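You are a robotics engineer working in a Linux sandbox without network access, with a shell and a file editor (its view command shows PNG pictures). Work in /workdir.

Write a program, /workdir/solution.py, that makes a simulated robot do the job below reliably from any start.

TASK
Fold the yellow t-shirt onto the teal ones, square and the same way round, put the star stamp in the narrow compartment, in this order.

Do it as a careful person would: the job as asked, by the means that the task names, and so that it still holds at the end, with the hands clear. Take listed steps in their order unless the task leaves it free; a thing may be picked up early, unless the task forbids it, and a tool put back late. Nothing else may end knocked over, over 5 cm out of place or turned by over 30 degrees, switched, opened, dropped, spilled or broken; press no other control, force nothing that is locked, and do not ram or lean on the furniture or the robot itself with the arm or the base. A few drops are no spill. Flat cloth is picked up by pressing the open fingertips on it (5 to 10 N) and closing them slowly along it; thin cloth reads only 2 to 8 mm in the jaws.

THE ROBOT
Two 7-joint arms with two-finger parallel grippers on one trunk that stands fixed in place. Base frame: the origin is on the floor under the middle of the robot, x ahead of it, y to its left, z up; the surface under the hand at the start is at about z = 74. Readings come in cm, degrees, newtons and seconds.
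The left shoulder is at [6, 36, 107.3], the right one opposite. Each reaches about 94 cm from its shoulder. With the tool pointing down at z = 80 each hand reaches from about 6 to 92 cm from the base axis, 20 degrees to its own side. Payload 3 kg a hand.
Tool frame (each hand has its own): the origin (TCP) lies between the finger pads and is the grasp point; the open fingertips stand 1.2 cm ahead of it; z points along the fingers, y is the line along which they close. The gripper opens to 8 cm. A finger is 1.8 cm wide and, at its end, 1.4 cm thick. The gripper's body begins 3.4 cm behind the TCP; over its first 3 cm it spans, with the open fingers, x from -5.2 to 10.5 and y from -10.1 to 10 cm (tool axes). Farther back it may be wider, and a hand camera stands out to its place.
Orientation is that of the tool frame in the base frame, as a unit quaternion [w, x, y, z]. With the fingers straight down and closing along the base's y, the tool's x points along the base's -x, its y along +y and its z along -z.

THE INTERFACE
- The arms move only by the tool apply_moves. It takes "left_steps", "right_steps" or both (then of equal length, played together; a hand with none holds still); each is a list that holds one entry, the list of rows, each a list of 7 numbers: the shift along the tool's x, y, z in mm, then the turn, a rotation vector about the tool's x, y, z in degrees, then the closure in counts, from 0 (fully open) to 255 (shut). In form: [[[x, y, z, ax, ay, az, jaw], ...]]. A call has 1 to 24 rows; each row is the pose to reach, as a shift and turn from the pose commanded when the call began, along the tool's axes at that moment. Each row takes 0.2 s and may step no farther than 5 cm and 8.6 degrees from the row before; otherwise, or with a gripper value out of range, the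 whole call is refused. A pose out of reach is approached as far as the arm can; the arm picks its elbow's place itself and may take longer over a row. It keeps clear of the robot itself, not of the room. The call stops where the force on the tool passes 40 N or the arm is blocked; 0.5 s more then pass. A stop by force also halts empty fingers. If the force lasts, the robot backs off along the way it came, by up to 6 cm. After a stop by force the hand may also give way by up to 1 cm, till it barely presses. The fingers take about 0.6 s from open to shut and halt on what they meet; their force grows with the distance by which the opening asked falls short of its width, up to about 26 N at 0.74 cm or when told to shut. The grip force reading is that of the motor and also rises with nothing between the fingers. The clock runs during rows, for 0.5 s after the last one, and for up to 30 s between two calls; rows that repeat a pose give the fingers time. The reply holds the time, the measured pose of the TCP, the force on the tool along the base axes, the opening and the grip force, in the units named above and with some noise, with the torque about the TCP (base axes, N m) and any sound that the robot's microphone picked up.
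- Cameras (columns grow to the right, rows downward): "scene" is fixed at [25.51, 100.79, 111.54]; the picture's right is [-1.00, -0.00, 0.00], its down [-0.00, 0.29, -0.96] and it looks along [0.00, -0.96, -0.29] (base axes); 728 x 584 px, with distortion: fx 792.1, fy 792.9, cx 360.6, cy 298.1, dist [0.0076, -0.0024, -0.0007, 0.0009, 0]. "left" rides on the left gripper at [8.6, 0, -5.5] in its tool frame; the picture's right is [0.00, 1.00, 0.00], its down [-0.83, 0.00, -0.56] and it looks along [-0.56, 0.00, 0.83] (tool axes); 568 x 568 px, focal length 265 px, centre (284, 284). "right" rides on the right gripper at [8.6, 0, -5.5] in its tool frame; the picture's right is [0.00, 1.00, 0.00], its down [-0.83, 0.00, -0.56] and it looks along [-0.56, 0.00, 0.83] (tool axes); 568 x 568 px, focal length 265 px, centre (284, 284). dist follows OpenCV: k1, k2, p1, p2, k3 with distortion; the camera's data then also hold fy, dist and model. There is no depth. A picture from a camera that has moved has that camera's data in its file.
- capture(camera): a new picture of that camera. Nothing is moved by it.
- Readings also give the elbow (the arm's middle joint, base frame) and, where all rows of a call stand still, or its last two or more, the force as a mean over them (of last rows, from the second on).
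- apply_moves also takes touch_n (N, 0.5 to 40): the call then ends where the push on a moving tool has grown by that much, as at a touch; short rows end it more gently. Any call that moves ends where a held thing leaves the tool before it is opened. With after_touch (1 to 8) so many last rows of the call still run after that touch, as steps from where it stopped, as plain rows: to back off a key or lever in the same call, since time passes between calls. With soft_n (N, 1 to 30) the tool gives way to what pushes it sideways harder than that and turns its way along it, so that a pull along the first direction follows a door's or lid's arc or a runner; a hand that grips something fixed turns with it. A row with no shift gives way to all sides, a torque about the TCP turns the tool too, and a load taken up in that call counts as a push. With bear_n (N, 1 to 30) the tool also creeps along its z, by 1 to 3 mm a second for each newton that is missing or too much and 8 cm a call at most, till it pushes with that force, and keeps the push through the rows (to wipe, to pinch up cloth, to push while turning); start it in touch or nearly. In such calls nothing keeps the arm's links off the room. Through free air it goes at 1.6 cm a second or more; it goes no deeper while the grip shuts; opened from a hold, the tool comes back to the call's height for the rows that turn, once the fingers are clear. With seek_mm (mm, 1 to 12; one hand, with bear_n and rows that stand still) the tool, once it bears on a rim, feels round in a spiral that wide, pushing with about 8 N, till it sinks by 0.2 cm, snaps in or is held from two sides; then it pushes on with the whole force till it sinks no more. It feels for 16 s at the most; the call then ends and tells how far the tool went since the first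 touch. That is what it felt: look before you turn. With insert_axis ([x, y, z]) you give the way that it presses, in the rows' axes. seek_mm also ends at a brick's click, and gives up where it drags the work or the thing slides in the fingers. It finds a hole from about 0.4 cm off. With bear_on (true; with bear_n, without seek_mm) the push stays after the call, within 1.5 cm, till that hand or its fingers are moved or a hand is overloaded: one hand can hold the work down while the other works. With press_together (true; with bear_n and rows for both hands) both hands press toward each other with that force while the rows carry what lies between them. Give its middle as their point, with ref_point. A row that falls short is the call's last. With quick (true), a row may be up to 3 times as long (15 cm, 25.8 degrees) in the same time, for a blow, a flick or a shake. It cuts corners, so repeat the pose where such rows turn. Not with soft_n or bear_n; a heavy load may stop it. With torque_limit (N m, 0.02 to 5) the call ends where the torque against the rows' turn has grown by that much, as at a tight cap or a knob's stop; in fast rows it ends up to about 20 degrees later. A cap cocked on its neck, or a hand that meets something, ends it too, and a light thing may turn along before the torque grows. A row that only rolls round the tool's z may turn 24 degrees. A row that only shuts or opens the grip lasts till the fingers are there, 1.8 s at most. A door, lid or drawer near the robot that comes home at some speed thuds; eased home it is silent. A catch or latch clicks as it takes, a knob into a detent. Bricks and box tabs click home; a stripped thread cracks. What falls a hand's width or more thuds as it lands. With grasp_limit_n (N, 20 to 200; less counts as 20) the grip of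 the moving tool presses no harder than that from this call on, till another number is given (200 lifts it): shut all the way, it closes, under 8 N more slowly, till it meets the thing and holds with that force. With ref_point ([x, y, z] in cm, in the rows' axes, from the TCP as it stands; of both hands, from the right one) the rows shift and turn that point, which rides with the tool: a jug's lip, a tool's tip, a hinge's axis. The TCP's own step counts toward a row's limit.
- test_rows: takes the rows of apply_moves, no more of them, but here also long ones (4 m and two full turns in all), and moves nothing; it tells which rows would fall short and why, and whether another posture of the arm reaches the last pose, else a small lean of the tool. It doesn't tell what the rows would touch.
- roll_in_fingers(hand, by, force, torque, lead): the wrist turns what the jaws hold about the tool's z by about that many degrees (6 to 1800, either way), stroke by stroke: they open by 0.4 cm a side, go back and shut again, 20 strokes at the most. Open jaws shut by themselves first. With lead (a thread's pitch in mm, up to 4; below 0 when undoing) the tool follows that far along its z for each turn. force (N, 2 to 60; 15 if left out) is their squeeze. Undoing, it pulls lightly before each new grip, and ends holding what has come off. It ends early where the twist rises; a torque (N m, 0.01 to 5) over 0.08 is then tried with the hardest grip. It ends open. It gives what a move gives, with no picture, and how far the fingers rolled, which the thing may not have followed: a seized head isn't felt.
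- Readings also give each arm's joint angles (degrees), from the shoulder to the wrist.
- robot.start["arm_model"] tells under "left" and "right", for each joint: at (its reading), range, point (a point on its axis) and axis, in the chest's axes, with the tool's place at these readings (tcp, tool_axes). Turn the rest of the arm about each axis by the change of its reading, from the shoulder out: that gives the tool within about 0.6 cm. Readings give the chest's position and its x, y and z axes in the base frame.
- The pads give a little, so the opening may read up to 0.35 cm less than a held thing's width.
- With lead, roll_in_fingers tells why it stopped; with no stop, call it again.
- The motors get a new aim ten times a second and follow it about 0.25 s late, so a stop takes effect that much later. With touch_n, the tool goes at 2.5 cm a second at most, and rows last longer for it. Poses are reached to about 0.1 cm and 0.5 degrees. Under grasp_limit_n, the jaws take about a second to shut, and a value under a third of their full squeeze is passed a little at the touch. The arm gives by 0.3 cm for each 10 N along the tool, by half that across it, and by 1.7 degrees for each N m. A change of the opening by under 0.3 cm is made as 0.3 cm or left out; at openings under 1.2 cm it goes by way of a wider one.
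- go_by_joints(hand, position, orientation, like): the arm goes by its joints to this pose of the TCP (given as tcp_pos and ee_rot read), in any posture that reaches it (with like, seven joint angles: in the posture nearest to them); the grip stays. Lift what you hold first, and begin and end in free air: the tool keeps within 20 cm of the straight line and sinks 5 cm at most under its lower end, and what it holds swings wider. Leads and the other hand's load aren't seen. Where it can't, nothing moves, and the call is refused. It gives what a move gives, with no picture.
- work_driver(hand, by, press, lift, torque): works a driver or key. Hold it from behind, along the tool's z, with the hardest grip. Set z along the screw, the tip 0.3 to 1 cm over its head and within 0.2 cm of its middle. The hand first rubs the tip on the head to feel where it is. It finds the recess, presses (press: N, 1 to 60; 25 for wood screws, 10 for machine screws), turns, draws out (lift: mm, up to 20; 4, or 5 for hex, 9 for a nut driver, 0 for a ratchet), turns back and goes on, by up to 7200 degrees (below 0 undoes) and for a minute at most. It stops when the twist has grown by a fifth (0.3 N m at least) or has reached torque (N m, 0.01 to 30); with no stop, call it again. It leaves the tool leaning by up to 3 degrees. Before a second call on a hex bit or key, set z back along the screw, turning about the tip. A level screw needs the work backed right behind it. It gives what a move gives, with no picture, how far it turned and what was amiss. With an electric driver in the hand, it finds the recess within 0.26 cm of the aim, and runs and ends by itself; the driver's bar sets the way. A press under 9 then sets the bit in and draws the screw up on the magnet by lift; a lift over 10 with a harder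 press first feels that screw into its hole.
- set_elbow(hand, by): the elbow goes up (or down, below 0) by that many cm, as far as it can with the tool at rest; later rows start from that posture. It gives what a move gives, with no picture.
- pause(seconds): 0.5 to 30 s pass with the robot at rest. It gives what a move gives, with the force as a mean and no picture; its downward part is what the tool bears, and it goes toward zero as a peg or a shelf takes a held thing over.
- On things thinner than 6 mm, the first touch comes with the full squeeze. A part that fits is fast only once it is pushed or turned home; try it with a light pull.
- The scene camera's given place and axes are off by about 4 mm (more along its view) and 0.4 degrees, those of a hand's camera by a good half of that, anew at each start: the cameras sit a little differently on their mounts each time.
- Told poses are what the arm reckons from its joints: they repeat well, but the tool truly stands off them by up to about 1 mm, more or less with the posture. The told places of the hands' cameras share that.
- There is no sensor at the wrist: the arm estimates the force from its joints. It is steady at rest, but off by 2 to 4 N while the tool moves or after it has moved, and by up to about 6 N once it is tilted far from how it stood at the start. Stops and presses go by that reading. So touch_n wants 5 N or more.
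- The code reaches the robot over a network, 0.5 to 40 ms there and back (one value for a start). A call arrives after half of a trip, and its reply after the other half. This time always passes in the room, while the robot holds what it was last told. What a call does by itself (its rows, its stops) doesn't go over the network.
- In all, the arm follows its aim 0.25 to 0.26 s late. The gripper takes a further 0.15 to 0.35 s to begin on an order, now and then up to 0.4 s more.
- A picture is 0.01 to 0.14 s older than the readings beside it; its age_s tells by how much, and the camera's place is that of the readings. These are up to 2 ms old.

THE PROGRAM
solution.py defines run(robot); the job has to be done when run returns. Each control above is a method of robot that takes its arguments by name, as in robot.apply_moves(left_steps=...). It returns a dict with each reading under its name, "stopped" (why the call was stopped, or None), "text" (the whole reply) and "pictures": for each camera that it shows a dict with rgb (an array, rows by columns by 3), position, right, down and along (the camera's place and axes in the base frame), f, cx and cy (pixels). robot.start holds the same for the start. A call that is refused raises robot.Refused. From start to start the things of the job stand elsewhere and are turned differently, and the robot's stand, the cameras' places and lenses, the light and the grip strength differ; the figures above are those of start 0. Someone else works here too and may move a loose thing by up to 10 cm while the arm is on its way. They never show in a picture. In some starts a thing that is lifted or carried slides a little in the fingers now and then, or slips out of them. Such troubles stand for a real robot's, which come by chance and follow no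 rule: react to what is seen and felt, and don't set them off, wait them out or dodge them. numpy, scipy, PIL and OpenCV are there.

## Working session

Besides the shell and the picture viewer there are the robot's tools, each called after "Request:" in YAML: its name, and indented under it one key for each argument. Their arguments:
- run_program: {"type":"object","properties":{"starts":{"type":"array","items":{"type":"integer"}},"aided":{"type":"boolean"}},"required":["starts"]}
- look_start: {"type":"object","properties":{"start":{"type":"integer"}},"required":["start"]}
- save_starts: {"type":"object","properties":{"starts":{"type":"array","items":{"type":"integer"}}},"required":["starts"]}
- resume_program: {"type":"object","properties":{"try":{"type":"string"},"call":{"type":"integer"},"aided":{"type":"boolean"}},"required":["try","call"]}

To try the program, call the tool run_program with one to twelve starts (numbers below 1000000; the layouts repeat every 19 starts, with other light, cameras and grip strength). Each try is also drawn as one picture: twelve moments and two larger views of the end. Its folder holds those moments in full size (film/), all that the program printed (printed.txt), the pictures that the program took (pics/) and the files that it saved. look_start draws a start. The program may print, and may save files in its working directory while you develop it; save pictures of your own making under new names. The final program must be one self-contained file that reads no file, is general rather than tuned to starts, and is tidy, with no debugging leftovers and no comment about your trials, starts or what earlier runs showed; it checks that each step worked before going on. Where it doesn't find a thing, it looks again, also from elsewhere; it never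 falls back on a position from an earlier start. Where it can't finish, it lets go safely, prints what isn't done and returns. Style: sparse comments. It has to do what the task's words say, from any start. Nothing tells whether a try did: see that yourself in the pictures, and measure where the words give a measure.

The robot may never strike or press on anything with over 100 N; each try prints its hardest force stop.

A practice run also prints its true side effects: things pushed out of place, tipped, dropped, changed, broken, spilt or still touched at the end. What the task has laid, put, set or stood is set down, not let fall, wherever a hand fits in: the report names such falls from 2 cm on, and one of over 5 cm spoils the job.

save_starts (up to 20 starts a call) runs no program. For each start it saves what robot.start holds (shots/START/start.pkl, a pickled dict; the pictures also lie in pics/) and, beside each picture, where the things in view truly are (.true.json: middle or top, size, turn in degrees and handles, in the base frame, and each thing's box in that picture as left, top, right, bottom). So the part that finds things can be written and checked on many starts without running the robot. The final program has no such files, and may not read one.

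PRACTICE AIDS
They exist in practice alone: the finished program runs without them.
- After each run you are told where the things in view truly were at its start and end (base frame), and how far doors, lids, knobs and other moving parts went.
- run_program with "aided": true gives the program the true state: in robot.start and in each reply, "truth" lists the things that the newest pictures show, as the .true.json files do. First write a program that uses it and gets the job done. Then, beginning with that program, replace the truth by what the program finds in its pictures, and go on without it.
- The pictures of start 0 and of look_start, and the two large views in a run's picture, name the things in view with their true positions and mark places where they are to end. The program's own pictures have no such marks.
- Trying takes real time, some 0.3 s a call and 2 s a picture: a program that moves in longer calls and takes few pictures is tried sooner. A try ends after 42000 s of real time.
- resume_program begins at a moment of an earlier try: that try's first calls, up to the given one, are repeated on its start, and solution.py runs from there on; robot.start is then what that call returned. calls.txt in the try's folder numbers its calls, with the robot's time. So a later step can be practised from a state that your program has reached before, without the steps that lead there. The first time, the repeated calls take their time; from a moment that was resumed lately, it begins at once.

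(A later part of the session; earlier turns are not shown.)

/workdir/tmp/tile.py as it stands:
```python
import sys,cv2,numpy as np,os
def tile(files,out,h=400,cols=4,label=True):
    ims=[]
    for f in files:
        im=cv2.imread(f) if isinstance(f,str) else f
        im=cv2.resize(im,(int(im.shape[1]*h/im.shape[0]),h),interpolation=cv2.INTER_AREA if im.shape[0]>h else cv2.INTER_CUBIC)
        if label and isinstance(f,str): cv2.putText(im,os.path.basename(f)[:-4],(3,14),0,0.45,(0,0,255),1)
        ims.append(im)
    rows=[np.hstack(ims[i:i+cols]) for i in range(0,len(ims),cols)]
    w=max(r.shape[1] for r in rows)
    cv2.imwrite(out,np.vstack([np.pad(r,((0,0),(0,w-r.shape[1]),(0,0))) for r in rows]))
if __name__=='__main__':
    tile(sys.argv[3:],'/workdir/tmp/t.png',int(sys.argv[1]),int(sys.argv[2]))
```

```bash
cd /workdir; cat src/fold.py
```

```text
class Folder(Bench):
    """Spreads the shirt out face down, folds it and lays it on the pile."""

    def __init__(self, robot):
        super().__init__(robot)
        self.spot = np.array([62.0, -42.0])
        self.missed = []
        self.lie = None
        self.slack = {}
        self.spoilt = False
        self.thin_pinches = 0

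    def open_corner(self, lie, point):
        """The corner of the outline that is this point of the pattern and nothing else."""
        xy = lie.place(point)
        others = lie.place([q for q in KEY_POINTS if np.any(q != point)])
        seen = min(lie.cloth.corners, key=lambda c: np.linalg.norm(c.p - xy))
        alone = np.linalg.norm(others - xy, axis=1).min() > 8 and min(lie.layers(xy[None]))[0] < 2.0
        near = np.linalg.norm(seen.p - xy) < np.clip(np.linalg.norm(others - seen.p, axis=1).min() / 2, 8, 12)
        return seen if alone and near else None

    def pair_grips(self, lie, point):
        """Pinches for both hands at this point of the pattern and at its twin."""
        pair = [self.open_corner(lie, point * [1, side]) for side in (1, -1)]
        if not all(pair):
            return None
        pair.sort(key=lambda c: -c.p[1])
        line = pair[0].p - pair[1].p
        poses = {h: self.pinch_pose(h, c.p + 1.7 * c.inward, left_of(line), bearing(line) - 90 - 90 * SIDE[h], slack=45)
                 for h, c in zip(HANDS, pair)}
        apart = np.linalg.norm(line) > 1.7 * point[1]
        return poses if all(poses.values()) and apart and abs(wrap(bearing(line) - 90)) < 65 else None

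    def lay_by_pair(self, lie, poses, span, drop):
        line = (poses["left"].p - poses["right"].p)[:2]
        inward = left_of(line) * np.sign(left_of(line) @ (lie.cloth.centre - poses["left"].p[:2]))
        show(self, "pair", lie.cloth, [q.p for q in poses.values()], lie)  #DBG
        self.pinch(poses, lie.cloth, still=inward)
        yaws = {h: poses[h].yaw - (bearing(line) - 90) for h in HANDS}
        up = self.side_by_side(span - 1, max(self.near + 20, 58), drop + 5, yaws)
        self.go(**{h: [self.raised(h, 10), up[h]] for h in HANDS})
        self.lay(span, drop, yaws)

    def lay_by_diagonal(self, cloth, wish):
        """Lift the shirt by a corner, at best the one near `wish`, take the far end too and lay it out."""
        options = []
        for corner in cloth.corners:
            pose = self.pinch_pose("right", corner.p + 1.3 * corner.inward, left_of(corner.inward), slack=45)
            if pose and pose.p[1] < 12 and not self.level_at(corner.p):
                options.append((corner.angle / 4 + np.linalg.norm(corner.p - wish) + 40 * sum(
                    np.linalg.norm(corner.p - spot) < 2 for spot in self.missed), corner.p, pose))
        if not options:
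            return self.fetch(cloth)
        _, spot, pose = min(options, key=lambda o: o[0])
        self.missed.append(spot)
        show(self, "heap", cloth, [pose.p])  #DBG
        self.pinch({"right": pose}, width=3.8, above=3.0)
        span = min(self.take_lowest() + 0.5, 2 * (self.lane - self.wall) - 26)
        yaws = {"left": -90, "right": self.pose("right").yaw}
        up = self.side_by_side(span - 4, max(self.near + 20, 58), 44, yaws)
        self.go(right=[Pose((self.pos("right") + up["right"].p) / 2), up["right"]],
                left=[Pose((self.pos("left") + up["left"].p) / 2, tilt=self.pose("left").tilt / 2), up["left"]])
        self.shake()
        self.lay(span, 32, yaws)
        self.missed = []

    def fetch(self, cloth):
        """Pinch the shirt wherever a hand can and bring it to the free stretch."""
        inner = from_map(np.argwhere(cloth.depth > 1.5)[::40, ::-1])
        for xy in sorted(inner, key=lambda q: np.linalg.norm(q - [self.near + 15, self.lane])):
            for h in HANDS[::-1] if xy[1] < 8 else ["left"]:
                pose = self.pinch_pose(h, xy, heading(90), slack=90)
                if pose:
                    self.pinch({h: pose}, width=5.0, above=6.0)
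                    self.go(**{h: self.raised(h, 45)})
                    return self.put_down()
        raise Trouble("the shirt is out of reach")

    def study(self, height=54):
        cloth = self.look(self.spot, height)
        self.spot = cloth.centre
        lie = fit_lie(cloth)
        if lie: log(self, f"fit err={lie.error:.2f} v={lie.values.round(1).tolist()} area={cloth.area:.0f}")  #DBG
        return cloth, lie if lie is not None and lie.error < 1.55 else None

    def spread(self):
        """One move toward the shirt lying flat and face down, hem to the robot; True once it does."""
        cloth, lie = self.study()
        spoilt, self.spoilt, self.slack = self.spoilt, False, {}
        self.spot = np.array([max(self.near, 34) + 22, self.lane])
        if lie is None:
            if cloth.area < 600:
                cloth = self.look(cloth.centre, 32, 0.6)
            self.lay_by_diagonal(cloth, cloth.centre + 14 * heading(115))
            return False
        turn = abs(wrap(lie.values[2]))
        if any(stars(cloth.rgb, cloth.mask)) and turn < 90:
            # Lifting it by the sleeve on the left swaps the hands, which turns the shirt over.
            self.lay_by_diagonal(cloth, lie.place(SLEEVE))
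            return False
        self.lie = lie.flat()
        if self.lie and turn < 15 and self.lie.origin[0] > self.near + 0.5 and not spoilt:
            return True
        for point, drop in ((HEM, NECK[0]), (SLEEVE, SLEEVE[0] + 1)):
            poses = self.pair_grips(lie, point)
            if poses:
                self.lay_by_pair(lie, poses, 2 * point[1] - 2.2, drop)
                return False
        self.lay_by_diagonal(cloth, min(lie.place([SLEEVE, SLEEVE * [1, -1]]), key=lambda p: p[1]))
        return False

    def flat_lie(self):
        """How the spread shirt lies; a look serves only once."""
        lie, self.lie = self.lie, None
        if lie is None:
            lie = self.study()[1]
            lie = lie and lie.flat()
            if lie is None or abs(wrap(lie.values[2])) > 20:
                raise Spoilt("the shirt does not lie flat")
        return lie

    def sleeve_grip(self, h, lie, side):
        """The tip of the left (1) or the right (-1) sleeve, and the pinch on it."""
        along, out, edge = lie.axes[0], side * lie.axes[1], lie.cloth.edge
        tip = edge[np.argmax(edge @ (out + 0.3 * along))]
        return tip, self.pinch_pose(h, tip - 1.2 * out - 0.4 * along, out, slack=30)

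    def smooth(self):
        """Draw pleated sleeves out to their full length; True once that gains no more."""
        lie = self.flat_lie()
        poses, pulls, out = {}, {}, {h: SIDE[h] * lie.axes[1] for h in HANDS}
        for h in HANDS:
            tip, poses[h] = self.sleeve_grip(h, lie, SIDE[h])
            pull = lie.place(SLEEVE * [1, SIDE[h]]) - tip
            slack, sunk = pull @ out[h], -lie.cloth.inside(lie.place(SHOULDER * [1, SIDE[h]]))[0]
            pleated = (3.0 if h in self.slack else 2.2) < slack < 4 * sunk or h == "left" and slack > 3.5
            pulls[h] = pull * (pleated and slack < self.slack.get(h, np.inf) - 1.5)
            self.slack[h] = slack
            log(self, f"slack {(lie.axes @ pull).round(1)} sunk {sunk:.1f}", False)  #DBG
        if not any(pull.any() for pull in pulls.values()) or not all(poses.values()):
            self.lie = lie
            return True
        show(self, "smooth", lie.cloth, [q.p for q in poses.values()], lie)  #DBG
        self.pinch(poses, lie.cloth, still={h: -out[h] for h in HANDS})
        self.go(**{h: Pose(self.pos(h) + 1.2 * UP) for h in HANDS})
        self.move(**{h: Pose(self.pos(h) + at(pulls[h] + 0.5 * out[h], 0)) for h in HANDS}, step=0.5, touch_n=7)
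        log(self, f"drawn {self.state['left_force']} {self.state['right_force']}")  #DBG
        self.go(**{h: [Pose(gap=1.5), Pose(gap=3), Pose(), Pose(self.pos(h) + 9 * UP)] for h in HANDS})
        return False

    def arc(self, h, start, end, shares, low, lean=0.0, rise=0.75):
        """Poses on the arch from start to end that rolls a flap over, as far as the hand can follow it."""
        first, way = self.pose(h), []
        reach, across = np.linalg.norm(end - start) / 2, unit(end - start)
        for k in shares:
            z = self.table + 2 + k * (low - 2) + rise * reach * math.sin(k * math.pi)
            q = Pose(at(start + across * reach * (1 - math.cos(k * math.pi)), z), first.yaw, (1 - k) * first.tilt - k * lean * across)
            fits = self.clear_of_room(q._replace(tilt=self.lean_to_reach(h, q.p, q.tilt)), self.table + 0.3)
            way.append(q if fits or not way else way[-1])
        return way

    def fold_side(self, lie, side, crease):
        """Fold the left side (1) or the right side (-1) onto the back; `crease` is off the middle at hem and neck."""
        foot, head = lie.origin + np.array([[0, side * crease[0]], [NECK[0], side * crease[1]]]) @ lie.axes
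        out = side * left_of(unit(head - foot))
        far = "left" if side > 0 else "right"
        own = lie.own(lie.cloth.edge)
        hem = lie.cloth.edge[np.argmax(np.where(own[:, 0] < 10, own @ [-0.7, side], -np.inf))]
        foot = foot - out * max(0.0, 6.0 - (hem - foot) @ out)
        poses = {far: self.sleeve_grip(far, lie, side)[1],
                 OTHER[far]: self.pinch_pose(OTHER[far], hem - 0.6 * out + 1.0 * lie.axes[0], out, slack=30)}
        show(self, "side", lie.cloth, [q.p for q in poses.values() if q], lie)  #DBG
        if not all(poses.values()):
            raise Spoilt("the side of the shirt is out of reach")
        self.pinch(poses, lie.cloth, still=-out)
        draw = out * (np.clip(min(self.tray_side - 4.1, 8) - hem[1], 0.5, 14) if side > 0 else 0.5)
        self.go(**{h: [Pose(self.pos(h) + 0.7 * UP), Pose(self.pos(h) + at(draw, 3.5 if h == far else 0.8))] for h in HANDS}, step=3.0)
        self.check_holds(HANDS)
        ways, across = {}, side * left_of(unit(head - foot))
        for h in HANDS:
            start = self.pos(h)[:2]
            end = start - across * (2 * (start - foot - draw) @ across - BEND)
            ways[h] = self.arc(h, start, end, np.linspace(0.1, 1, 10), 2.3, 18 if side < 0 and h != far else 0)
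        self.go(**ways, hold=1)
        log(self, "over")  #DBG
        self.wipe_off(HANDS, -out)
        self.spot = lie.cloth.centre + draw - 4 * out

    @property
    def creases(self):
        """How far off the middle the sides are folded, at hem and neck; the hem is kept narrower, so that it stays hidden."""
        return self.pile.size[1] / 2 - np.array([0.9, 0.1])

    def fold_left(self):
        self.fold_side(self.flat_lie(), 1, self.creases - [0.3, 0])
        return True

    def fold_right(self):
        cloth, lie = self.study(50)
        if lie is None:
            raise Spoilt("the left side is not folded well")
        lie = lie.by_body()
        off = np.array([lie.crease_at(0), lie.crease_at(NECK[0])]) - self.creases - BEND / 2
        log(self, f"left crease off {np.round(off, 1)}", False)  #DBG
        if np.any(np.abs(off) > [3.0, 2.4]):
            show(self, "bad", cloth, lie=lie)  #DBG
            raise Spoilt("the left side is not folded well")
        self.fold_side(lie, -1, self.creases - off * [0.8, 0.35])
        return True

    def folded(self, cloth, way, length):
        """The shirt's outline, if it is a rectangle of this length and of the pile's width."""
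        self.spot = cloth.centre
        box = Outline(cloth.edge, way)
        show(self, "box", cloth, box=box)  #DBG
        log(self, f"box {box.centre.round(1)} {box.turn:.1f} {box.size.round(1)} ends {box.end(-1):.1f} {box.end(1):.1f} bulge {box.bulge[0]:.1f}/{box.bulge[1]:.1f} dent {box.dent:.1f}")  #DBG
        misfit = [box.length - length - 0.7, box.size[1] - self.pile.size[1] - 1.0]
        if np.abs(misfit).max() > 2.2 or np.any(box.bulge > [2.2, 1.6]):
            raise Spoilt("the shirt is not folded square")
        return box

    def packet(self, floor=0.0):
        """The folded shirt and its outline, which points to the collar."""
        cloth = self.look(self.spot, 38 + floor, floor + 1.2)
        red, blue = stars(cloth.rgb, cloth.mask)
        if not red or not blue:
            show(self, "bad", cloth)  #DBG
            raise Spoilt("the front of the shirt is not on top")
        star = from_map(blue[0][0])
        way = star - from_map(np.mean([middle for middle, _ in red[:2]], 0))
        if len(red) < 2:
            box = Outline(cloth.edge, way)
            long = box.axes[np.argmax(box.size)]
            way = long * (long @ way)
        box = self.folded(cloth, way, self.pile.length)
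        log(self, f"star {box.local(star).round(1)}", False)  #DBG
        if abs(box.local(star)[1]) > 2.1:
            raise Spoilt("the collar is not in the middle")
        return cloth, box

    def shoulder_grips(self, box, inset, bite, **style):
        """Pinches at both corners of the collar's end; None if they are out of reach."""
        poses = {}
        for h in HANDS:
            across = SIDE[h] * (box.size[1] / 2 - inset)
            poses[h] = self.pinch_pose(h, box.place([box.end_at(1, across) - bite, across]), box.axes[0], box.turn - 90 * SIDE[h], **style)
            if poses[h]: log(self, f"{h} {poses[h].p.round(1)} yaw {poses[h].yaw:.0f} tilt {poses[h].tilt.round()}", False)  #DBG
        return poses if all(poses.values()) else None

    def draw_near(self, cloth, strip):
        """Draw the hem to the right and toward the robot, which swings the collar toward the left hand."""
        pose = self.pinch_pose("left", strip.place([strip.end_at(-1, 0) + 0.9, 0]), strip.axes[0], strip.turn - 90, slack=30)
        if pose is None:
            raise Spoilt("the hem is out of reach")
        self.pinch({"left": pose}, cloth, still=strip.axes[0])
        goal = [max(self.near + 1.8, 35.5), pose.p[1] - 7, self.table + 2]
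        self.go(left=[Pose(self.pos("left") + 0.6 * UP), Pose(goal, pose.yaw + 13)], step=2.0)
        self.wipe_off(["left"], -heading(strip.turn + 13))

    def fold_half(self):
        """Take the strip by its shoulders and lay them on its hem, which brings its front up."""
        cloth = self.look(self.spot, 45, 0.5)
        strip = self.folded(cloth, heading(0), NECK[0])
        along, hem, neck = strip.axes[0], strip.end(-1), strip.end(1)
        for slack, aside, drawn in ((15, 0, 4), (30, 3, 4), (30, 6, 17), (45, 12, 17)):
            poses = self.shoulder_grips(strip, 1.5, 1.0, slack=slack, aside=aside, dip=4)
            if poses:
                break
            if strip.turn < drawn:
                self.draw_near(cloth, strip)
                return False
        else:
            raise Spoilt("the shoulders are out of reach")
        self.pinch(poses, cloth, width=4.0, still=-along)
        held = {h: strip.local(self.pos(h)[:2]) for h in HANDS}
        for shares in (np.linspace(0.1, 0.5, 5), np.linspace(0.6, 1, 5)):
            self.check_holds(HANDS)
            self.go(**{h: [q._replace(tilt=lean * strip.axes[1])
                           for q in self.arc(h, strip.place(held[h]), strip.place([hem - 0.3 + neck - held[h][0], held[h][1]]), shares, 3.0, rise=0.6)]
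                       for h, lean in zip(HANDS, (-14, 4))}, step=3.5)
            log(self, "arc")  #DBG
        self.wipe_off(HANDS, -along)
        self.spot = strip.place([hem + self.pile.length / 2, 0])
        return True

    def turn_round(self):
        """Draw the packet round by its fold till the collar points away from the robot; True once it does."""
        cloth, packet = self.packet()
        if abs(packet.turn) < 20:
            return True
        out, radius = -packet.axes[0], 16.0
        swing = -((packet.turn + 140) % 360 - 140) + 2
        pose = self.pinch_pose("right", packet.place([packet.end(-1) + 0.9, 0]), heading(packet.turn + 15), -75 - swing, slack=15)
        if pose is None:
            raise Spoilt("the fold is out of reach")
        self.pinch({"right": pose}, cloth, above=2.0, still=-out)
        pivot, z = self.pos("right")[:2] - radius * out, self.pos("right")[2] + 0.7
        short = max(0.0, max(self.near + 23, 56) - pivot[0])
        pivots = np.linspace(pivot + out * short * max(out[0], 0), pivot + [short, 0], 13)
        self.go(right=[Pose(at(middle + radius * heading(bearing(out) + a), z), pose.yaw + a)
                       for middle, a in zip(pivots, np.linspace(0, swing, 13))], step=3.0)
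        log(self, "spun")  #DBG
        self.wipe_off(["right"], heading(180))
        self.spot = pivots[-1] - [8, 0]
        return False

    def follow_pile(self):
        """Whether the hands' cameras show the pile where it was; if not, its place is set right."""
        for h in HANDS:
            marks = star_places(self.picture(h), self.pile.top)
            if marks is not None:
                turn = wrap(bearing(marks[1] - marks[2]) - bearing(self.pile.marks[1] - self.pile.marks[2]))
                shift = marks.mean(0) - self.pile.place(self.pile.marks.mean(0))
                log(self, f"pile seen by {h}: shift {shift.round(2)} turn {turn - self.pile.turn:.1f}", False)  #DBG
                if np.linalg.norm(shift) < 1.5:
                    return True
                turn = turn if abs(wrap(turn - self.pile.turn)) > 6 else self.pile.turn
                self.pile.put(marks.mean(0) - self.pile.marks.mean(0) @ [heading(turn), heading(turn + 90)], turn)
                return False
        log(self, "pile not seen", False)  #DBG
        return True

    def lies_square(self, cloth, slack):
        """Whether the shirt's edges keep to those of the pile, with no teal showing beside it."""
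        own, pile = self.pile.local(cloth.edge), self.pile
        off = np.r_[pile.end(-1) - own[:, 0].min(), own[:, 0].max() - pile.end(1), np.abs([own[:, 1].min(), own[:, 1].max()]) - pile.size[1] / 2] - 0.7
        teal = ((chroma(cloth.rgb)[0] < -0.25) & (cloth.known > 0) & (cloth.depth < -2.3) & (cloth.depth > -6)).sum() * CELL ** 2
        log(self, f"on pile: off {off.round(1)} teal {teal:.1f}"); snap(self, "scene")  #DBG
        return -2.1 < off.min() and off.max() < 1.8 + slack and teal < 5

    def pat(self):
        """Press the fold of the shirt on the pile flat."""
        self.park("right")
        for across in (-5.0, 5.0):
            above = at(self.pile.place([self.pile.end(-1) + 2.6, across]), self.pile.top + 8)
            self.go(left=[self.raised("left", above[2] + 2 - self.table), Pose(above, self.pile.turn, [0, 0], 4)])
            self.move(left=Pose(at(above, self.pile.top + 2)), step=0.4, touch_n=8)
            self.go(left=Pose(above))

    def stack(self):
        """Lift the packet by its shoulders and hem and lay it on the pile, fold first; True once it lies square there."""
        floor = self.level_at(self.spot)
        if not floor:
            self.renew_pile()
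        cloth, packet = self.packet(floor)
        deeper = 0.7 * self.thin_pinches
        poses = self.shoulder_grips(packet, 1.8, 1.2 + deeper, slack=45, aside=15, dip=7)
        if floor and self.lies_square(cloth, 0.0 if poses else 0.4):
            return True
        if abs(packet.turn) > 40 or poses is None:
            raise Spoilt("the folded shirt lies out of reach")
        self.pinch(poses, cloth, width=4.2 + 2 * deeper, above=2.3, still=-packet.axes[0])
        if min(self.gap(h) for h in HANDS) < 0.45 and self.thin_pinches < 2:
            self.thin_pinches += 1
            self.let_go(HANDS, -packet.axes[0])
            return False
        self.thin_pinches = 0
        held = {h: packet.local(self.pos(h)[:2]) - [packet.end(-1), 0] for h in HANDS}
        yaws = {h: self.pose(h).yaw - packet.turn for h in HANDS}

        def carry(box, foot, level, way, **kw):
            """Move the hands to places ahead of the fold and above it, given as shares of their distance from it."""
            self.go(**{h: [Pose(at(box.place([foot + ahead * hang, across]), level + up * hang), yaws[h] + box.turn, -6 * SIDE[h] * box.axes[1])
                           for ahead, up in way] for h, (hang, across) in held.items()}, **kw)
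            log(self, "carry")  #DBG
            self.check_holds(HANDS)

        carry(packet, packet.end(-1), self.table + floor + 2, [(1, 0.1), (0.9, 0.4), (0.6, 0.85), (0.5, 1.15), (0.5, 1.5)], step=3.5, hold=2)
        pile = self.pile
        foot = (pile.end(1) + pile.end(-1) - packet.length) / 2 + 0.7
        for _ in range(3):
            carry(pile, foot - 2.5, pile.top + 7, [(0, 1)], ease=True, hold=3)
            if self.follow_pile():
                break
        self.spot = pile.centre
        carry(pile, foot, pile.top + 2.8, [(-0.13, 0.88), (0.15, 0.86), (0.45, 0.66), (0.8, 0.28), (0.92, 0.08), (0.97, 0.02)], step=2.5, hold=1)
        self.wipe_off(HANDS, pile.axes[0])
        self.pat()
        return False
```

```bash
cd /workdir; cat src/stamp.py src/job.py src/dbg.py src/tail.py tmp/full.py tmp/e17.py build.sh
```

```text
class Stamper(Folder):
    """Puts the stamp in the narrow compartment with the left hand."""

    def __init__(self, robot):
        super().__init__(robot)
        self.stamp = None

    def find_compartment(self):
        guess = self.pile.place([self.pile.end(-1) - 1.4 - COMPARTMENT[0] / 2, 0]), self.pile.turn
        for height in (26, 34):
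            pic = self.view("left", guess[0], height)
            shirts = Cloth(pic, self.pile.top + 2)
            guesses = [guess]
            if shirts.found and height > 30:
                seen = Outline(shirts.edge, self.pile.axes[0])
                guesses.append((seen.place([seen.end(-1) - 1.4 - COMPARTMENT[0] / 2, 0]), seen.turn))
            for centre, turn in guesses:
                box = find_compartment(pic, centre, turn, self.table + RIM_HEIGHT)
                if box:
                    return box
        raise Trouble("the narrow compartment is not in view")

    def glance(self, target, yaw, height=14):
        """A picture of a spot on the table, slantwise from close by."""
        self.park("right")
        pose = Pose(at(target - 0.75 * height * heading(yaw), self.table + height), yaw, [0, 0], 8)
        self.go(left=[self.raised("left", 14), pose])
        return self.picture("left")

    def stamp_hints(self):
        """Places where the stamp may be."""
        if self.stamp is not None:
            yield self.stamp
        views = [lambda: self.picture("scene")] + [
            lambda spot=spot, yaw=yaw: self.glance(np.array(spot), yaw, 20)
            for spot, yaw in (([42, 42], -90), ([45, 45], -170), ([68, 45], -90), ([45, 15], -90), ([65, 10], -90), ([45, -15], -90))]
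        for view in views:
            for _, place in stars_on_wood(view(), self.table + STAR_HEIGHT)[:3]:
                if self.near - 3 < place[0] < 85 and -30 < place[1] < 65:
                    yield place[:2]

    def find_stamp(self, compartment):
        """The stamp's middle, its turn and the level that it stands on."""
        for hint in self.stamp_hints():
            inside = compartment.outside(hint) < 0
            floor = self.table + FLOOR_HEIGHT * inside
            pics = []
            for yaw in compartment.turn - np.array([60, 120, 90]) if inside else (-85, -165, -40):
                pics.append(self.glance(hint, yaw))
                fit = fit_stamp(pics, hint, floor)
                if fit and (self.stamp is None or len(pics) > 2):
                    self.stamp = fit[0]
                    return *fit, floor
        raise Trouble("the stamp is not in view")

    def stamp_poses(self, centre, turn, floor, compartment):
        """The grip on the knob and the pose that sets the block square in the compartment, leaning alike."""
        swing = wrap(4 * (compartment.turn - turn)) / 4
        options = []
        for aside in (0, -3, -6):
            spot = at(compartment.place([0, aside]), self.table + FLOOR_HEIGHT + KNOB_HEIGHT)
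            for lean in range(-24, 25, 2):
                grip = Pose(at(centre, floor + KNOB_HEIGHT), compartment.turn - swing, lean * heading(compartment.turn - swing), 8)
                goal = Pose(spot, compartment.turn, lean * heading(compartment.turn), 0)
                if all(self.reaches("left", q.p + rise * UP, q.tilt) for q in (grip, goal) for rise in (0, 3)):
                    options.append((abs(lean) + abs(aside) / 10, grip, goal))
        if not options:
            raise Trouble("the stamp is out of reach")
        return min(options, key=lambda o: o[0])[1:]

    def set_down(self, pose):
        """Lower the stamp till it bears; gives how much higher than expected that is."""
        self.move(left=Pose(pose.p - 0.8 * UP), step=0.2, touch_n=5)
        log(self, f"set down {self.pos('left')[2] - pose.p[2]:.2f} f={self.state['left_force']}")  #DBG
        return self.pos("left")[2] - pose.p[2]

    def release(self):
        self.go(left=[Pose(gap=3.2), Pose(gap=4.5), Pose(gap=6)], hold=2)
        self.go(left=Pose(self.pos("left") + 9 * UP))

    def stands_in(self, compartment):
        """Whether the stamp's star shows inside the compartment, from its left end."""
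        pic = self.glance(self.stamp, compartment.turn - 90)
        places = [compartment.local(place[:2]) for _, place in stars_on_wood(pic, self.table + FLOOR_HEIGHT + STAR_HEIGHT)]
        log(self, f"stars in compartment {np.round(places, 1).tolist()}")  #DBG
        return any(abs(along) < COMPARTMENT[0] / 2 - 1.5 and abs(aside) < COMPARTMENT[1] / 2 - 1 for along, aside in places)

    def place_stamp(self):
        """One try at the stamp; True once it is seen standing in the compartment."""
        compartment = self.find_compartment()
        if self.stamp is not None and compartment.outside(self.stamp) < 0 and self.stands_in(compartment):
            return True
        centre, turn, floor = self.find_stamp(compartment)
        log_stamp(self, centre, turn, compartment)  #DBG
        grip, goal = self.stamp_poses(centre, turn, floor, compartment)
        self.go(left=[self.raised("left", 14), grip._replace(p=grip.p + 8 * UP)])
        self.go(left=Pose(grip.p + 3.5 * UP))
        stars_now = stars_on_wood(self.picture("left"), floor + STAR_HEIGHT)
        log(self, f"hover {[(p[:2] - centre).round(2) for _, p in stars_now]} want {(-BLOCK_HALF * heading(grip.yaw)).round(2)}")  #DBG
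        if not any(np.linalg.norm(place[:2] - centre + BLOCK_HALF * heading(grip.yaw)) < 0.9 for _, place in stars_now):
            raise Trouble("the stamp has been moved")
        self.go(left=grip, touch_n=8)
        self.go(left=[Pose(gap=5), Pose(gap=3.5), Pose(gap=0)], hold=3)
        log(self, "gripped")  #DBG
        if not self.holds_stamp():
            self.release()
            raise Trouble("the stamp's knob was missed")
        rise = (RIM_HEIGHT + 1.3) * UP
        over = goal._replace(p=goal.p + rise - FLOOR_HEIGHT * UP)
        self.go(left=[Pose(grip.p + rise), over], step=2.0, hold=1)
        self.stamp = goal.p[:2]
        log(self, "carried"); snap(self, "left")  #DBG
        if not self.holds_stamp():
            self.release()
            raise Trouble("the stamp slipped from the fingers")
        if self.set_down(goal) > RIM_HEIGHT - FLOOR_HEIGHT - 0.4:
            self.go(left=[Pose(over.p + UP), grip._replace(p=grip.p + rise + UP, gap=0)], step=2.0)
            self.set_down(grip)
            self.stamp = centre
        self.release()
        return False

    def holds_stamp(self):
        return self.aim_gap["left"] == 0 and abs(self.gap("left") - KNOB_WIDTH) < 1.0


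class Job(Stamper):
    """Runs the steps in order; each looks first at what the one before has left."""

    def work(self, steps, tries):
        """Go through the steps, each till it says that it is done; gives the last trouble if they run out of tries."""
        i, mishaps, trouble = 0, 0, "too many tries"
        for _ in range(tries):
            try:
                log(self, "== " + steps[i].__name__, False)  #DBG
                i, mishaps = i + bool(steps[i]()), 0
            except (Trouble, self.robot.Refused) as error:
                log(self, f"TROUBLE {type(error).__name__} {str(error)[:200]}")  #DBG
                trouble, mishaps = str(error), mishaps + 1
                if isinstance(error, Spoilt) or mishaps > 2:
                    i, mishaps, self.spoilt = 0, 0, True
                self.put_down()
            if i == len(steps):
                return None
            if time.time() - T0 > LIMIT: break  #DBG
        return trouble

    def run(self):
        trouble = self.work([self.find_pile, self.find_table], 5)
        log(self, f"limits {self.near} {self.wall} tray {self.tray_side:.1f} lane {self.lane:.1f}", False)  #DBG
        trouble = trouble or self.work([self.spread, self.smooth, self.fold_left, self.fold_right, self.fold_half, self.turn_round, self.stack], 80)
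        if trouble:
            print("Not done: the shirt is not on the pile and the stamp is not put away:", trouble)
        else:
            trouble = self.work([self.place_stamp], 7)
            if trouble:
                print("Not done: the stamp is not in the narrow compartment:", trouble)
        for h in HANDS:
            self.move(**{h: [self.raised(h, 14), self.parked(h)]})
        log(self, "end")  #DBG


def run(robot):
    Job(robot).run()


import time, json, pickle
T0=time.time()
LOG=[]
def tee(g):
    for t in g.state.get('truth',[]):
        if 'yellow' in t['name']: return t
def log(g,tag,full=True):
    t=tee(g)
    s=f"[{tag}] t={g.state['time_s']} c={getattr(g,'ncall',0)} r={time.time()-T0:.0f}"
    if full:
        s+=f" L={g.pos('left').round(1).tolist()} {g.gap('left')} R={g.pos('right').round(1).tolist()} {g.gap('right')}"+f" j={np.round(g.state['left_joint angles']).astype(int)[[0,1,2,6]].tolist()}{np.round(g.state['right_joint angles']).astype(int)[[0,1,2,6]].tolist()}"
        if t: s+=f"\n     own={t['own_corners']} neck={t['neck']} open={t['lies_open']} top={t['top_z']}"
    open('log.txt','a').write(s.replace(', ',',')+'\n')
_note=Arms.note
def note2(self,reply):
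    self.ncall=getattr(self,'ncall',0)+1
    return _note(self,reply)
Arms.note=note2
NSHOW=[0]
def show(g,tag,cloth,pts=(),lie=None,box=None):
    lines=[lie.place(outline_of(PATTERN.polygon))] if lie else []
    if box: lines.append(box.place(box.size/2*np.array([[1,1],[1,-1],[-1,-1],[-1,1]])))
    im=cloth.rgb[:,:,::-1].copy(); im[cloth.known==0]//=2
    if cloth.found: cv2.polylines(im,[to_map(cloth.edge).round().astype(np.int32)],True,(255,0,0),1)
    for l in lines: cv2.polylines(im,[to_map(l).round().astype(np.int32)],True,(0,160,0),1)
    for p in pts: cv2.circle(im,tuple(to_map(p[:2]).round().astype(int).tolist()),4,(0,0,255),1)
    t=tee(g)
    if t:
        for k,p in enumerate(t['own_corners']+[t['neck']]): cv2.putText(im,'01BAn'[k],tuple(to_map(p[:2]).round().astype(int).tolist()),0,0.4,(255,0,255),1)
    NSHOW[0]+=1
    c=to_map(cloth.centre if cloth.found else [55,-30]).astype(int)
    im=cv2.getRectSubPix(im,(360,360),(float(c[0]),float(c[1])))
    cv2.imwrite(f'v{NSHOW[0]:02d}_{tag}.png',im)
    pickle.dump((cloth.pic,t),open(f'v{NSHOW[0]:02d}_{tag}.pkl','wb'))
STARTS=[[47.78, 8.33], [66.24, 21.4], [40.93, 3.42], [62.84, 13.18], [56.32, 20.18], [62.12, 16.07], [47.88, 7.9], [56.12, 10.8], [59.52, 10.36], [54.21, 27.6], [58.55, 21.29], [40.78, 5.26], [49.71, 17.29], [53.48, 10.39], [56.11, 20.16], [52.8, 9.03], [61.87, 18.37], [64.1, 13.28], [58.08, 23.79]]

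def which(robot):
    return int(np.argmin(np.linalg.norm(np.array(STARTS)-robot.start['left_tcp_pos'][:2],axis=1)))

def snap(g,*cams):
    for c in cams: g.robot.capture(camera=c); g.ncall+=1
def resume(robot,k):
    S=pickle.load(open(f'/workdir/shots/{k}/start.pkl','rb'))
    robot.start.update({key:v for key,v in S.items() if key not in robot.start})
    g=Job(robot)
    g.aim_gap={h:(0 if g.gap(h)<1.5 else g.gap(h)) for h in HANDS}
    return g

def log_wrong(a): open('log.txt','a').write(f'   (hover mismatch {a:.1f})\n')
def pile_of(g,k,run='011'):
    import glob
    fs=sorted(glob.glob(f'/workdir/runs/{run}_start{k}/pics/*left.png'))[1:3]
    pics=[{**{a:np.array(v) if isinstance(v,list) else v for a,v in json.load(open(f[:-4]+'.json')).items()},'rgb':cv2.imread(f)[:,:,::-1].copy()} for f in fs]
    g.pile=find_pile(pics)
def thing(g,name):
    for t in g.state.get('truth',[]):
        if name in t['name']: return t
def log_stamp(g,centre,turn,comp):
    s=thing(g,'stamp'); c=thing(g,'narrow')
    if s: log(g,f"stamp err {(centre-s['centre'][:2]).round(2)} {wrap(4*(turn-s['yaw']))/4:.1f} tilt {s['tilt']} z {s['centre'][2]}",False)
    if c: log(g,f"comp err {(comp.centre-c['top'][:2]).round(2)} {wrap(comp.turn-90-c['yaw']):.1f} local {comp.local(centre).round(2)}",False)


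_run=run
def run(robot):
    import traceback
    try: _run(robot)
    except Exception as e:
        open('log.txt','a').write(traceback.format_exc()); print('CRASH',repr(e)[:100])
LIMIT=9000


LIMIT=9000
def run(robot):
    g = Stamper(robot)
    try:
        g.find_pile(); g.near=24; g.wall=-64
        for i in range(4):
            try:
                if g.place_stamp(): print('done',i); break
            except Trouble as e:
                log(g, "TROUBLE " + str(e)); print("TROUBLE", e)
        g.park('left')
        log(g,'end')
    except Trouble as e:
        log(g, "TROUBLE " + str(e)); print("TROUBLE", e)
#!/bin/bash
# dev build: ./build.sh main.py
cd /workdir; cat $(for m in base see shape stamp_see act fold stamp job; do [ -f src/$m.py ] && echo src/$m.py; done) src/dbg.py $1 src/tail.py > solution.py; python3 tmp/lint.py
```

```bash
cd /workdir; for s in 105 112 79; do echo "== $s"; cut -c1-220 runs/034_start$s/log.txt; ls runs/034_start$s runs/034_start$s/film; done
```

```text
== 105
[pile [62.47 28.78] -2.9 [20.86 17.56] ends -10.68 11.27 top 77.30] t=6.6 c=7 r=8
   compartment [47.25 30.13] -3.9 contrast 15.7
   stamp fit [46.66 49.02 84.1   1.32] n=2 worst=0.22
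[stamp err [0.26 0.12] 1.1 tilt 0 z 77.1] t=15.6 c=14 r=19
[comp err [-0.15  0.03] 0.1 local [-1.85 18.81]] t=15.6 c=14 r=19
[hover [array([-2.31, 0.12]),array([20.07,24.45])] want [-1.89  0.2 ]] t=21.7 c=17 r=25 L=[46.6,49.0,82.6] 8.01 R=[60.0,-45.9,96.0] 8.01 j=[-6,10,-10,-28][-2,8,-8,-12]
     own=[[66.7,-41.3,74.3],[72.1,-38.2,74.2],[75.2,-44.9,74.1],[66.9,-27.5,74.2]] neck=[76.2,-35.2,74.2] open=0.22 top=80.5
[gripped] t=26.1 c=19 r=29 L=[46.7,49.1,79.1] 2.47 R=[60.0,-45.9,96.0] 8.01 j=[-7,17,-8,-30][-2,8,-8,-12]
     own=[[66.7,-41.3,74.3],[72.1,-38.2,74.2],[75.2,-44.9,74.1],[66.9,-27.5,74.2]] neck=[76.2,-35.2,74.2] open=0.22 top=80.5
[STOP stopped in row 5 (left hand): the held thing left the tool; the commanded pose is now the measured one] t=27.5 c=20 r=31
[TROUBLE stopped in row 5 (left hand): the held thing left the tool; the commanded pose is now the measured one] t=27.5 c=20 r=31 L=[46.8,43.7,82.0] 0.0 R=[60.0,-45.9,96.0] 8.01 j=[0,10,-10,-19][-2,8,-8,-12]
     own=[[66.7,-41.3,74.3],[72.1,-38.2,74.2],[75.2,-44.9,74.1],[66.9,-27.5,74.2]] neck=[76.2,-35.2,74.2] open=0.22 top=80.5
   compartment [47.15 30.14] -3.9 contrast 9.5
   stamp fit [46.64 47.34 -8.57  1.27] n=3 worst=0.29
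   stamp fit [ 46.29  47.35 -11.04   1.11] n=5 worst=0.59
[stamp err [-0.11  0.15] -2.0 tilt 0 z 77.1] t=40.5 c=28 r=46
[comp err [-0.25  0.04] 0.1 local [-2.02 17.12]] t=40.5 c=28 r=46
[hover [array([-0.95, 0.04]),array([-7.03, 7.61])] want [-1.86  0.36]] t=43.1 c=31 r=49 L=[46.3,47.4,82.6] 7.99 R=[60.0,-45.9,96.0] 8.01 j=[-12,9,-3,-28][-2,8,-8,-12]
     own=[[66.7,-41.3,74.3],[72.1,-38.2,74.2],[75.2,-44.9,74.1],[66.9,-27.5,74.2]] neck=[76.2,-35.2,74.2] open=0.22 top=80.5
[TROUBLE the stamp has been moved] t=43.1 c=31 r=49 L=[46.3,47.4,82.6] 7.99 R=[60.0,-45.9,96.0] 8.01 j=[-12,9,-3,-28][-2,8,-8,-12]
     own=[[66.7,-41.3,74.3],[72.1,-38.2,74.2],[75.2,-44.9,74.1],[66.9,-27.5,74.2]] neck=[76.2,-35.2,74.2] open=0.22 top=80.5
   compartment [47.25 30.13] -3.9 contrast 14.4
   stamp fit [55.8  46.33 -4.74  1.32] n=2 worst=0.20
   stamp fit [55.52 46.33 -5.78  1.22] n=4 worst=0.37
[stamp err [-0.08  0.23] -0.8 tilt 0 z 77.1] t=68.4 c=46 r=76
[comp err [-0.15  0.03] 0.1 local [ 7.16 16.72]] t=68.4 c=46 r=76
[hover [array([-2.13, 0.06])] want [-1.89  0.19]] t=71.1 c=49 r=79 L=[55.6,46.3,82.6] 7.99 R=[60.0,-45.9,96.0] 8.01 j=[-10,19,-2,-19][-2,8,-8,-12]
     own=[[66.7,-41.3,74.3],[72.1,-38.2,74.2],[75.2,-44.9,74.1],[66.9,-27.5,74.2]] neck=[76.2,-35.2,74.2] open=0.22 top=80.5
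[gripped] t=75.4 c=51 r=83 L=[55.5,46.4,79.1] 2.47 R=[60.0,-45.9,96.0] 8.01 j=[-8,24,-3,-20][-2,8,-8,-12]
     own=[[66.7,-41.3,74.3],[72.1,-38.2,74.2],[75.2,-44.9,74.1],[66.9,-27.5,74.2]] neck=[76.2,-35.2,74.2] open=0.22 top=80.5
[carried] t=78.6 c=52 r=89 L=[47.3,30.1,82.0] 2.45 R=[60.0,-45.9,96.0] 8.01 j=[8,10,0,4][-2,8,-8,-12]
     own=[[66.7,-41.3,74.3],[72.1,-38.2,74.2],[75.2,-44.9,74.1],[66.9,-27.5,74.2]] neck=[76.2,-35.2,74.2] open=0.22 top=80.5
[set down 0.05 f=[-0.9,0.0,2.0]] t=82.0 c=54 r=93 L=[47.3,30.1,79.6] 2.45 R=[60.0,-45.9,96.0] 8.01 j=[8,15,0,4][-2,8,-8,-12]
     own=[[66.7,-41.3,74.3],[72.1,-38.2,74.2],[75.2,-44.9,74.1],[66.9,-27.5,74.2]] neck=[76.2,-35.2,74.2] open=0.22 top=80.5
   compartment [47.14 30.04] -3.9 contrast 15.8
[stars in compartment [[0.4,2.2]]] t=90.2 c=60 r=100 L=[47.9,40.6,88.0] 8.01 R=[60.0,-45.9,96.0] 8.01 j=[-3,0,-3,-100][-2,8,-8,-12]
     own=[[66.7,-41.3,74.3],[72.1,-38.2,74.2],[75.2,-44.9,74.1],[66.9,-27.5,74.2]] neck=[76.2,-35.2,74.2] open=0.22 top=80.5
[end] t=93.9 c=61 r=103 L=[60.0,46.0,96.0] 8.01 R=[60.0,-45.9,96.0] 8.01 j=[-2,8,-8,-11][-2,8,-8,-12]
     own=[[66.7,-41.3,74.3],[72.1,-38.2,74.2],[75.2,-44.9,74.1],[66.9,-27.5,74.2]] neck=[76.2,-35.2,74.2] open=0.22 top=80.5
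runs/034_start105:
calls.txt
film
film.png
log.txt
pics
printed.txt
solution.py

runs/034_start105/film:
00_0s.png
01_5s.png
02_16s.png
03_21s.png
04_33s.png
05_41s.png
06_53s.png
07_58s.png
08_70s.png
09_75s.png
10_90s.png
11_94s.png
== 112
[pile [47.6  21.08] 12.3 [20.64 17.42] ends -10.54 11.12 top 77.89] t=6.1 c=7 r=8
   compartment [32.53 18.19] 11.3 contrast 15.6
   stamp fit [ 35.95  41.06 -16.13   1.35] n=3 worst=0.15
[stamp err [0.15 0.06] 1.9 tilt 0 z 77.1] t=15.2 c=14 r=19
[comp err [-0.07 -0.21] 0.3 local [ 7.84 21.75]] t=15.2 c=14 r=19
[hover [array([3.39,0.16])] want [-1.83  0.53]] t=21.2 c=17 r=25 L=[35.9,41.1,82.5] 7.99 R=[60.0,-46.1,96.0] 7.99 j=[1,-4,-12,-19][-4,8,-6,-12]
     own=[[58.2,-57.0,74.3],[64.1,-55.2,74.2],[65.6,-62.4,74.1],[61.5,-43.6,74.2]] neck=[68.8,-53.1,74.2] open=0.22 top=80.5
[TROUBLE the stamp has been moved] t=21.2 c=17 r=25 L=[35.9,41.1,82.5] 7.99 R=[60.0,-46.1,96.0] 7.99 j=[1,-4,-12,-19][-4,8,-6,-12]
     own=[[58.2,-57.0,74.3],[64.1,-55.2,74.2],[65.6,-62.4,74.1],[61.5,-43.6,74.2]] neck=[68.8,-53.1,74.2] open=0.22 top=80.5
   compartment [32.53 18.19] 11.3 contrast 14.9
   stamp fit [ 41.69  40.83 -11.63   1.34] n=3 worst=0.17
   stamp fit [ 41.53  40.8  -12.03   1.26] n=5 worst=0.28
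[stamp err [0.03 0.1 ] 1.0 tilt 0 z 77.1] t=46.1 c=32 r=53
[comp err [-0.07 -0.21] 0.3 local [13.27 20.39]] t=46.1 c=32 r=53
[hover [array([-2.04, 0.41])] want [-1.86  0.4 ]] t=50.0 c=35 r=57 L=[41.6,40.7,82.7] 7.99 R=[59.9,-46.0,96.0] 7.99 j=[4,2,-11,-20][-4,8,-6,-12]
     own=[[58.2,-57.0,74.3],[64.1,-55.2,74.2],[65.6,-62.4,74.1],[61.5,-43.6,74.2]] neck=[68.8,-53.1,74.2] open=0.22 top=80.5
[gripped] t=54.9 c=37 r=62 L=[41.5,40.8,79.0] 2.47 R=[60.0,-46.0,96.0] 7.99 j=[0,11,-6,-26][-4,8,-6,-12]
     own=[[58.2,-57.0,74.3],[64.1,-55.2,74.2],[65.6,-62.4,74.1],[61.5,-43.6,74.2]] neck=[68.8,-53.1,74.2] open=0.22 top=80.5
[carried] t=58.7 c=38 r=68 L=[32.5,18.2,82.0] 2.45 R=[60.0,-46.1,96.0] 7.99 j=[24,0,10,46][-4,8,-6,-12]
     own=[[58.2,-57.0,74.3],[64.1,-55.2,74.2],[65.6,-62.4,74.1],[61.5,-43.6,74.2]] neck=[68.8,-53.1,74.2] open=0.22 top=80.5
[set down -0.08 f=[-1.6,1.4,-1.0]] t=62.1 c=40 r=72 L=[32.6,18.2,79.5] 2.45 R=[59.9,-46.0,96.0] 7.99 j=[25,6,6,52][-4,8,-6,-12]
     own=[[58.2,-57.0,74.3],[64.1,-55.2,74.2],[65.6,-62.4,74.1],[61.5,-43.6,74.2]] neck=[68.8,-53.1,74.2] open=0.22 top=80.5
   compartment [32.53 18.19] 11.3 contrast 18.1
[stars in compartment [[-0.0,2.1]]] t=70.5 c=46 r=79 L=[30.5,28.4,88.0] 7.94 R=[60.0,-46.0,95.9] 7.99 j=[23,-20,-7,-59][-4,8,-6,-12]
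     own=[[58.2,-57.0,74.3],[64.1,-55.2,74.2],[65.6,-62.4,74.1],[61.5,-43.6,74.2]] neck=[68.8,-53.1,74.2] open=0.22 top=80.5
[end] t=73.7 c=47 r=81 L=[60.0,46.2,96.0] 7.94 R=[60.0,-46.0,96.0] 7.99 j=[4,9,-15,-13][-4,8,-6,-12]
     own=[[58.2,-57.0,74.3],[64.1,-55.2,74.2],[65.6,-62.4,74.1],[61.5,-43.6,74.2]] neck=[68.8,-53.1,74.2] open=0.22 top=80.5
runs/034_start112:
calls.txt
film
film.png
log.txt
pics
printed.txt
solution.py

runs/034_start112/film:
00_0s.png
01_6s.png
02_8s.png
03_20s.png
04_29s.png
05_36s.png
06_36s.png
07_42s.png
08_49s.png
09_62s.png
10_70s.png
11_74s.png
== 79
[pile [47.23 23.97] 0.6 [20.64 17.39] ends -10.63 11.16 top 78.26] t=6.1 c=7 r=7
   compartment [32.  24.3] -0.4 contrast 17.5
   stamp fit [31.89 45.7   2.67  1.44] n=2 worst=0.08
[stamp err [-0.11 -0.2 ] -3.3 tilt 0 z 77.1] t=14.8 c=14 r=18
[comp err [0.3 0. ] 0.6 local [-0.26 21.39]] t=14.8 c=14 r=18
[hover [array([3.46,4.22])] want [-1.9  -0.09]] t=21.6 c=18 r=25 L=[31.9,45.7,82.7] 8.0 R=[59.9,-45.9,96.1] 8.0 j=[-6,-6,-15,-7][-6,8,-4,-11]
     own=[[58.2,-52.0,74.3],[63.6,-49.0,74.2],[66.6,-55.7,74.1],[58.6,-38.2,74.2]] neck=[67.7,-46.0,74.2] open=0.22 top=80.5
[TROUBLE the stamp has been moved] t=21.6 c=18 r=25 L=[31.9,45.7,82.7] 8.0 R=[59.9,-45.9,96.1] 8.0 j=[-6,-6,-15,-7][-6,8,-4,-11]
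     own=[[58.2,-52.0,74.3],[63.6,-49.0,74.2],[66.6,-55.7,74.1],[58.6,-38.2,74.2]] neck=[67.7,-46.0,74.2] open=0.22 top=80.5
   compartment [31.9 24.3] -0.4 contrast 15.2
   stamp fit [36.93 49.68 89.43  1.43] n=2 worst=0.08
   stamp fit [37.05 49.74 90.25  1.48] n=4 worst=0.16
[stamp err [ 0.05 -0.16] -1.8 tilt 0 z 77.1] t=47.7 c=35 r=55
[comp err [0.2 0. ] 0.6 local [ 4.97 25.47]] t=47.7 c=35 r=55
[hover [array([17.  ,24.19]),array([-1.74, 0.14]),array([-11.83, -7.35]),array([-11.85, -4.32]),array([-11.83, -8.23]),array([-11.85, -5.9 ])] want [-1.9  -0.01]] t=51.1 c=38 r=58 L=[37.0,49.7,82.7] 8.0 R=[59.9,-45.9,96.
     own=[[58.2,-52.0,74.3],[63.6,-49.0,74.2],[66.6,-55.7,74.1],[58.6,-38.2,74.2]] neck=[67.7,-46.0,74.2] open=0.22 top=80.5
[gripped] t=55.5 c=40 r=62 L=[37.2,49.8,79.1] 2.46 R=[60.0,-45.9,96.0] 8.0 j=[-10,9,-11,-30][-6,8,-4,-11]
     own=[[58.2,-52.0,74.3],[63.6,-49.0,74.2],[66.6,-55.7,74.1],[58.6,-38.2,74.2]] neck=[67.7,-46.0,74.2] open=0.22 top=80.5
[carried] t=59.8 c=41 r=68 L=[31.8,18.3,81.9] 2.46 R=[60.0,-45.9,96.0] 8.0 j=[21,-1,14,30][-6,8,-4,-11]
     own=[[58.2,-52.0,74.3],[63.6,-49.0,74.2],[66.6,-55.7,74.1],[58.6,-38.2,74.2]] neck=[67.7,-46.0,74.2] open=0.22 top=80.5
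[set down -0.03 f=[-0.1,-1.3,-1.7]] t=63.1 c=43 r=72 L=[31.8,18.3,79.6] 2.46 R=[60.0,-45.9,96.0] 8.0 j=[22,6,12,34][-6,8,-4,-11]
     own=[[58.2,-52.0,74.3],[63.6,-49.0,74.2],[66.6,-55.7,74.1],[58.6,-38.2,74.2]] neck=[67.7,-46.0,74.2] open=0.22 top=80.5
   compartment [31.9 24.3] -0.4 contrast 10.9
[stars in compartment [[0.0,-4.3]]] t=71.8 c=49 r=81 L=[32.0,28.8,87.9] 8.0 R=[60.0,-45.9,96.0] 8.0 j=[20,-19,-6,-73][-6,8,-4,-11]
     own=[[58.2,-52.0,74.3],[63.6,-49.0,74.2],[66.6,-55.7,74.1],[58.6,-38.2,74.2]] neck=[67.7,-46.0,74.2] open=0.22 top=80.5
[end] t=75.3 c=50 r=84 L=[60.0,46.1,96.0] 8.0 R=[60.0,-45.9,96.0] 8.0 j=[2,9,-13,-12][-6,8,-4,-11]
     own=[[58.2,-52.0,74.3],[63.6,-49.0,74.2],[66.6,-55.7,74.1],[58.6,-38.2,74.2]] neck=[67.7,-46.0,74.2] open=0.22 top=80.5
runs/034_start79:
calls.txt
film
film.png
log.txt
pics
printed.txt
solution.py

runs/034_start79/film:
00_0s.png
01_6s.png
02_8s.png
03_21s.png
04_29s.png
05_36s.png
06_37s.png
07_43s.png
08_50s.png
09_63s.png
10_72s.png
11_75s.png
```

```bash
cd /workdir; python3 tmp/tile.py 300 4 runs/034_start112/film/*.png
```

```text
(no output)
```

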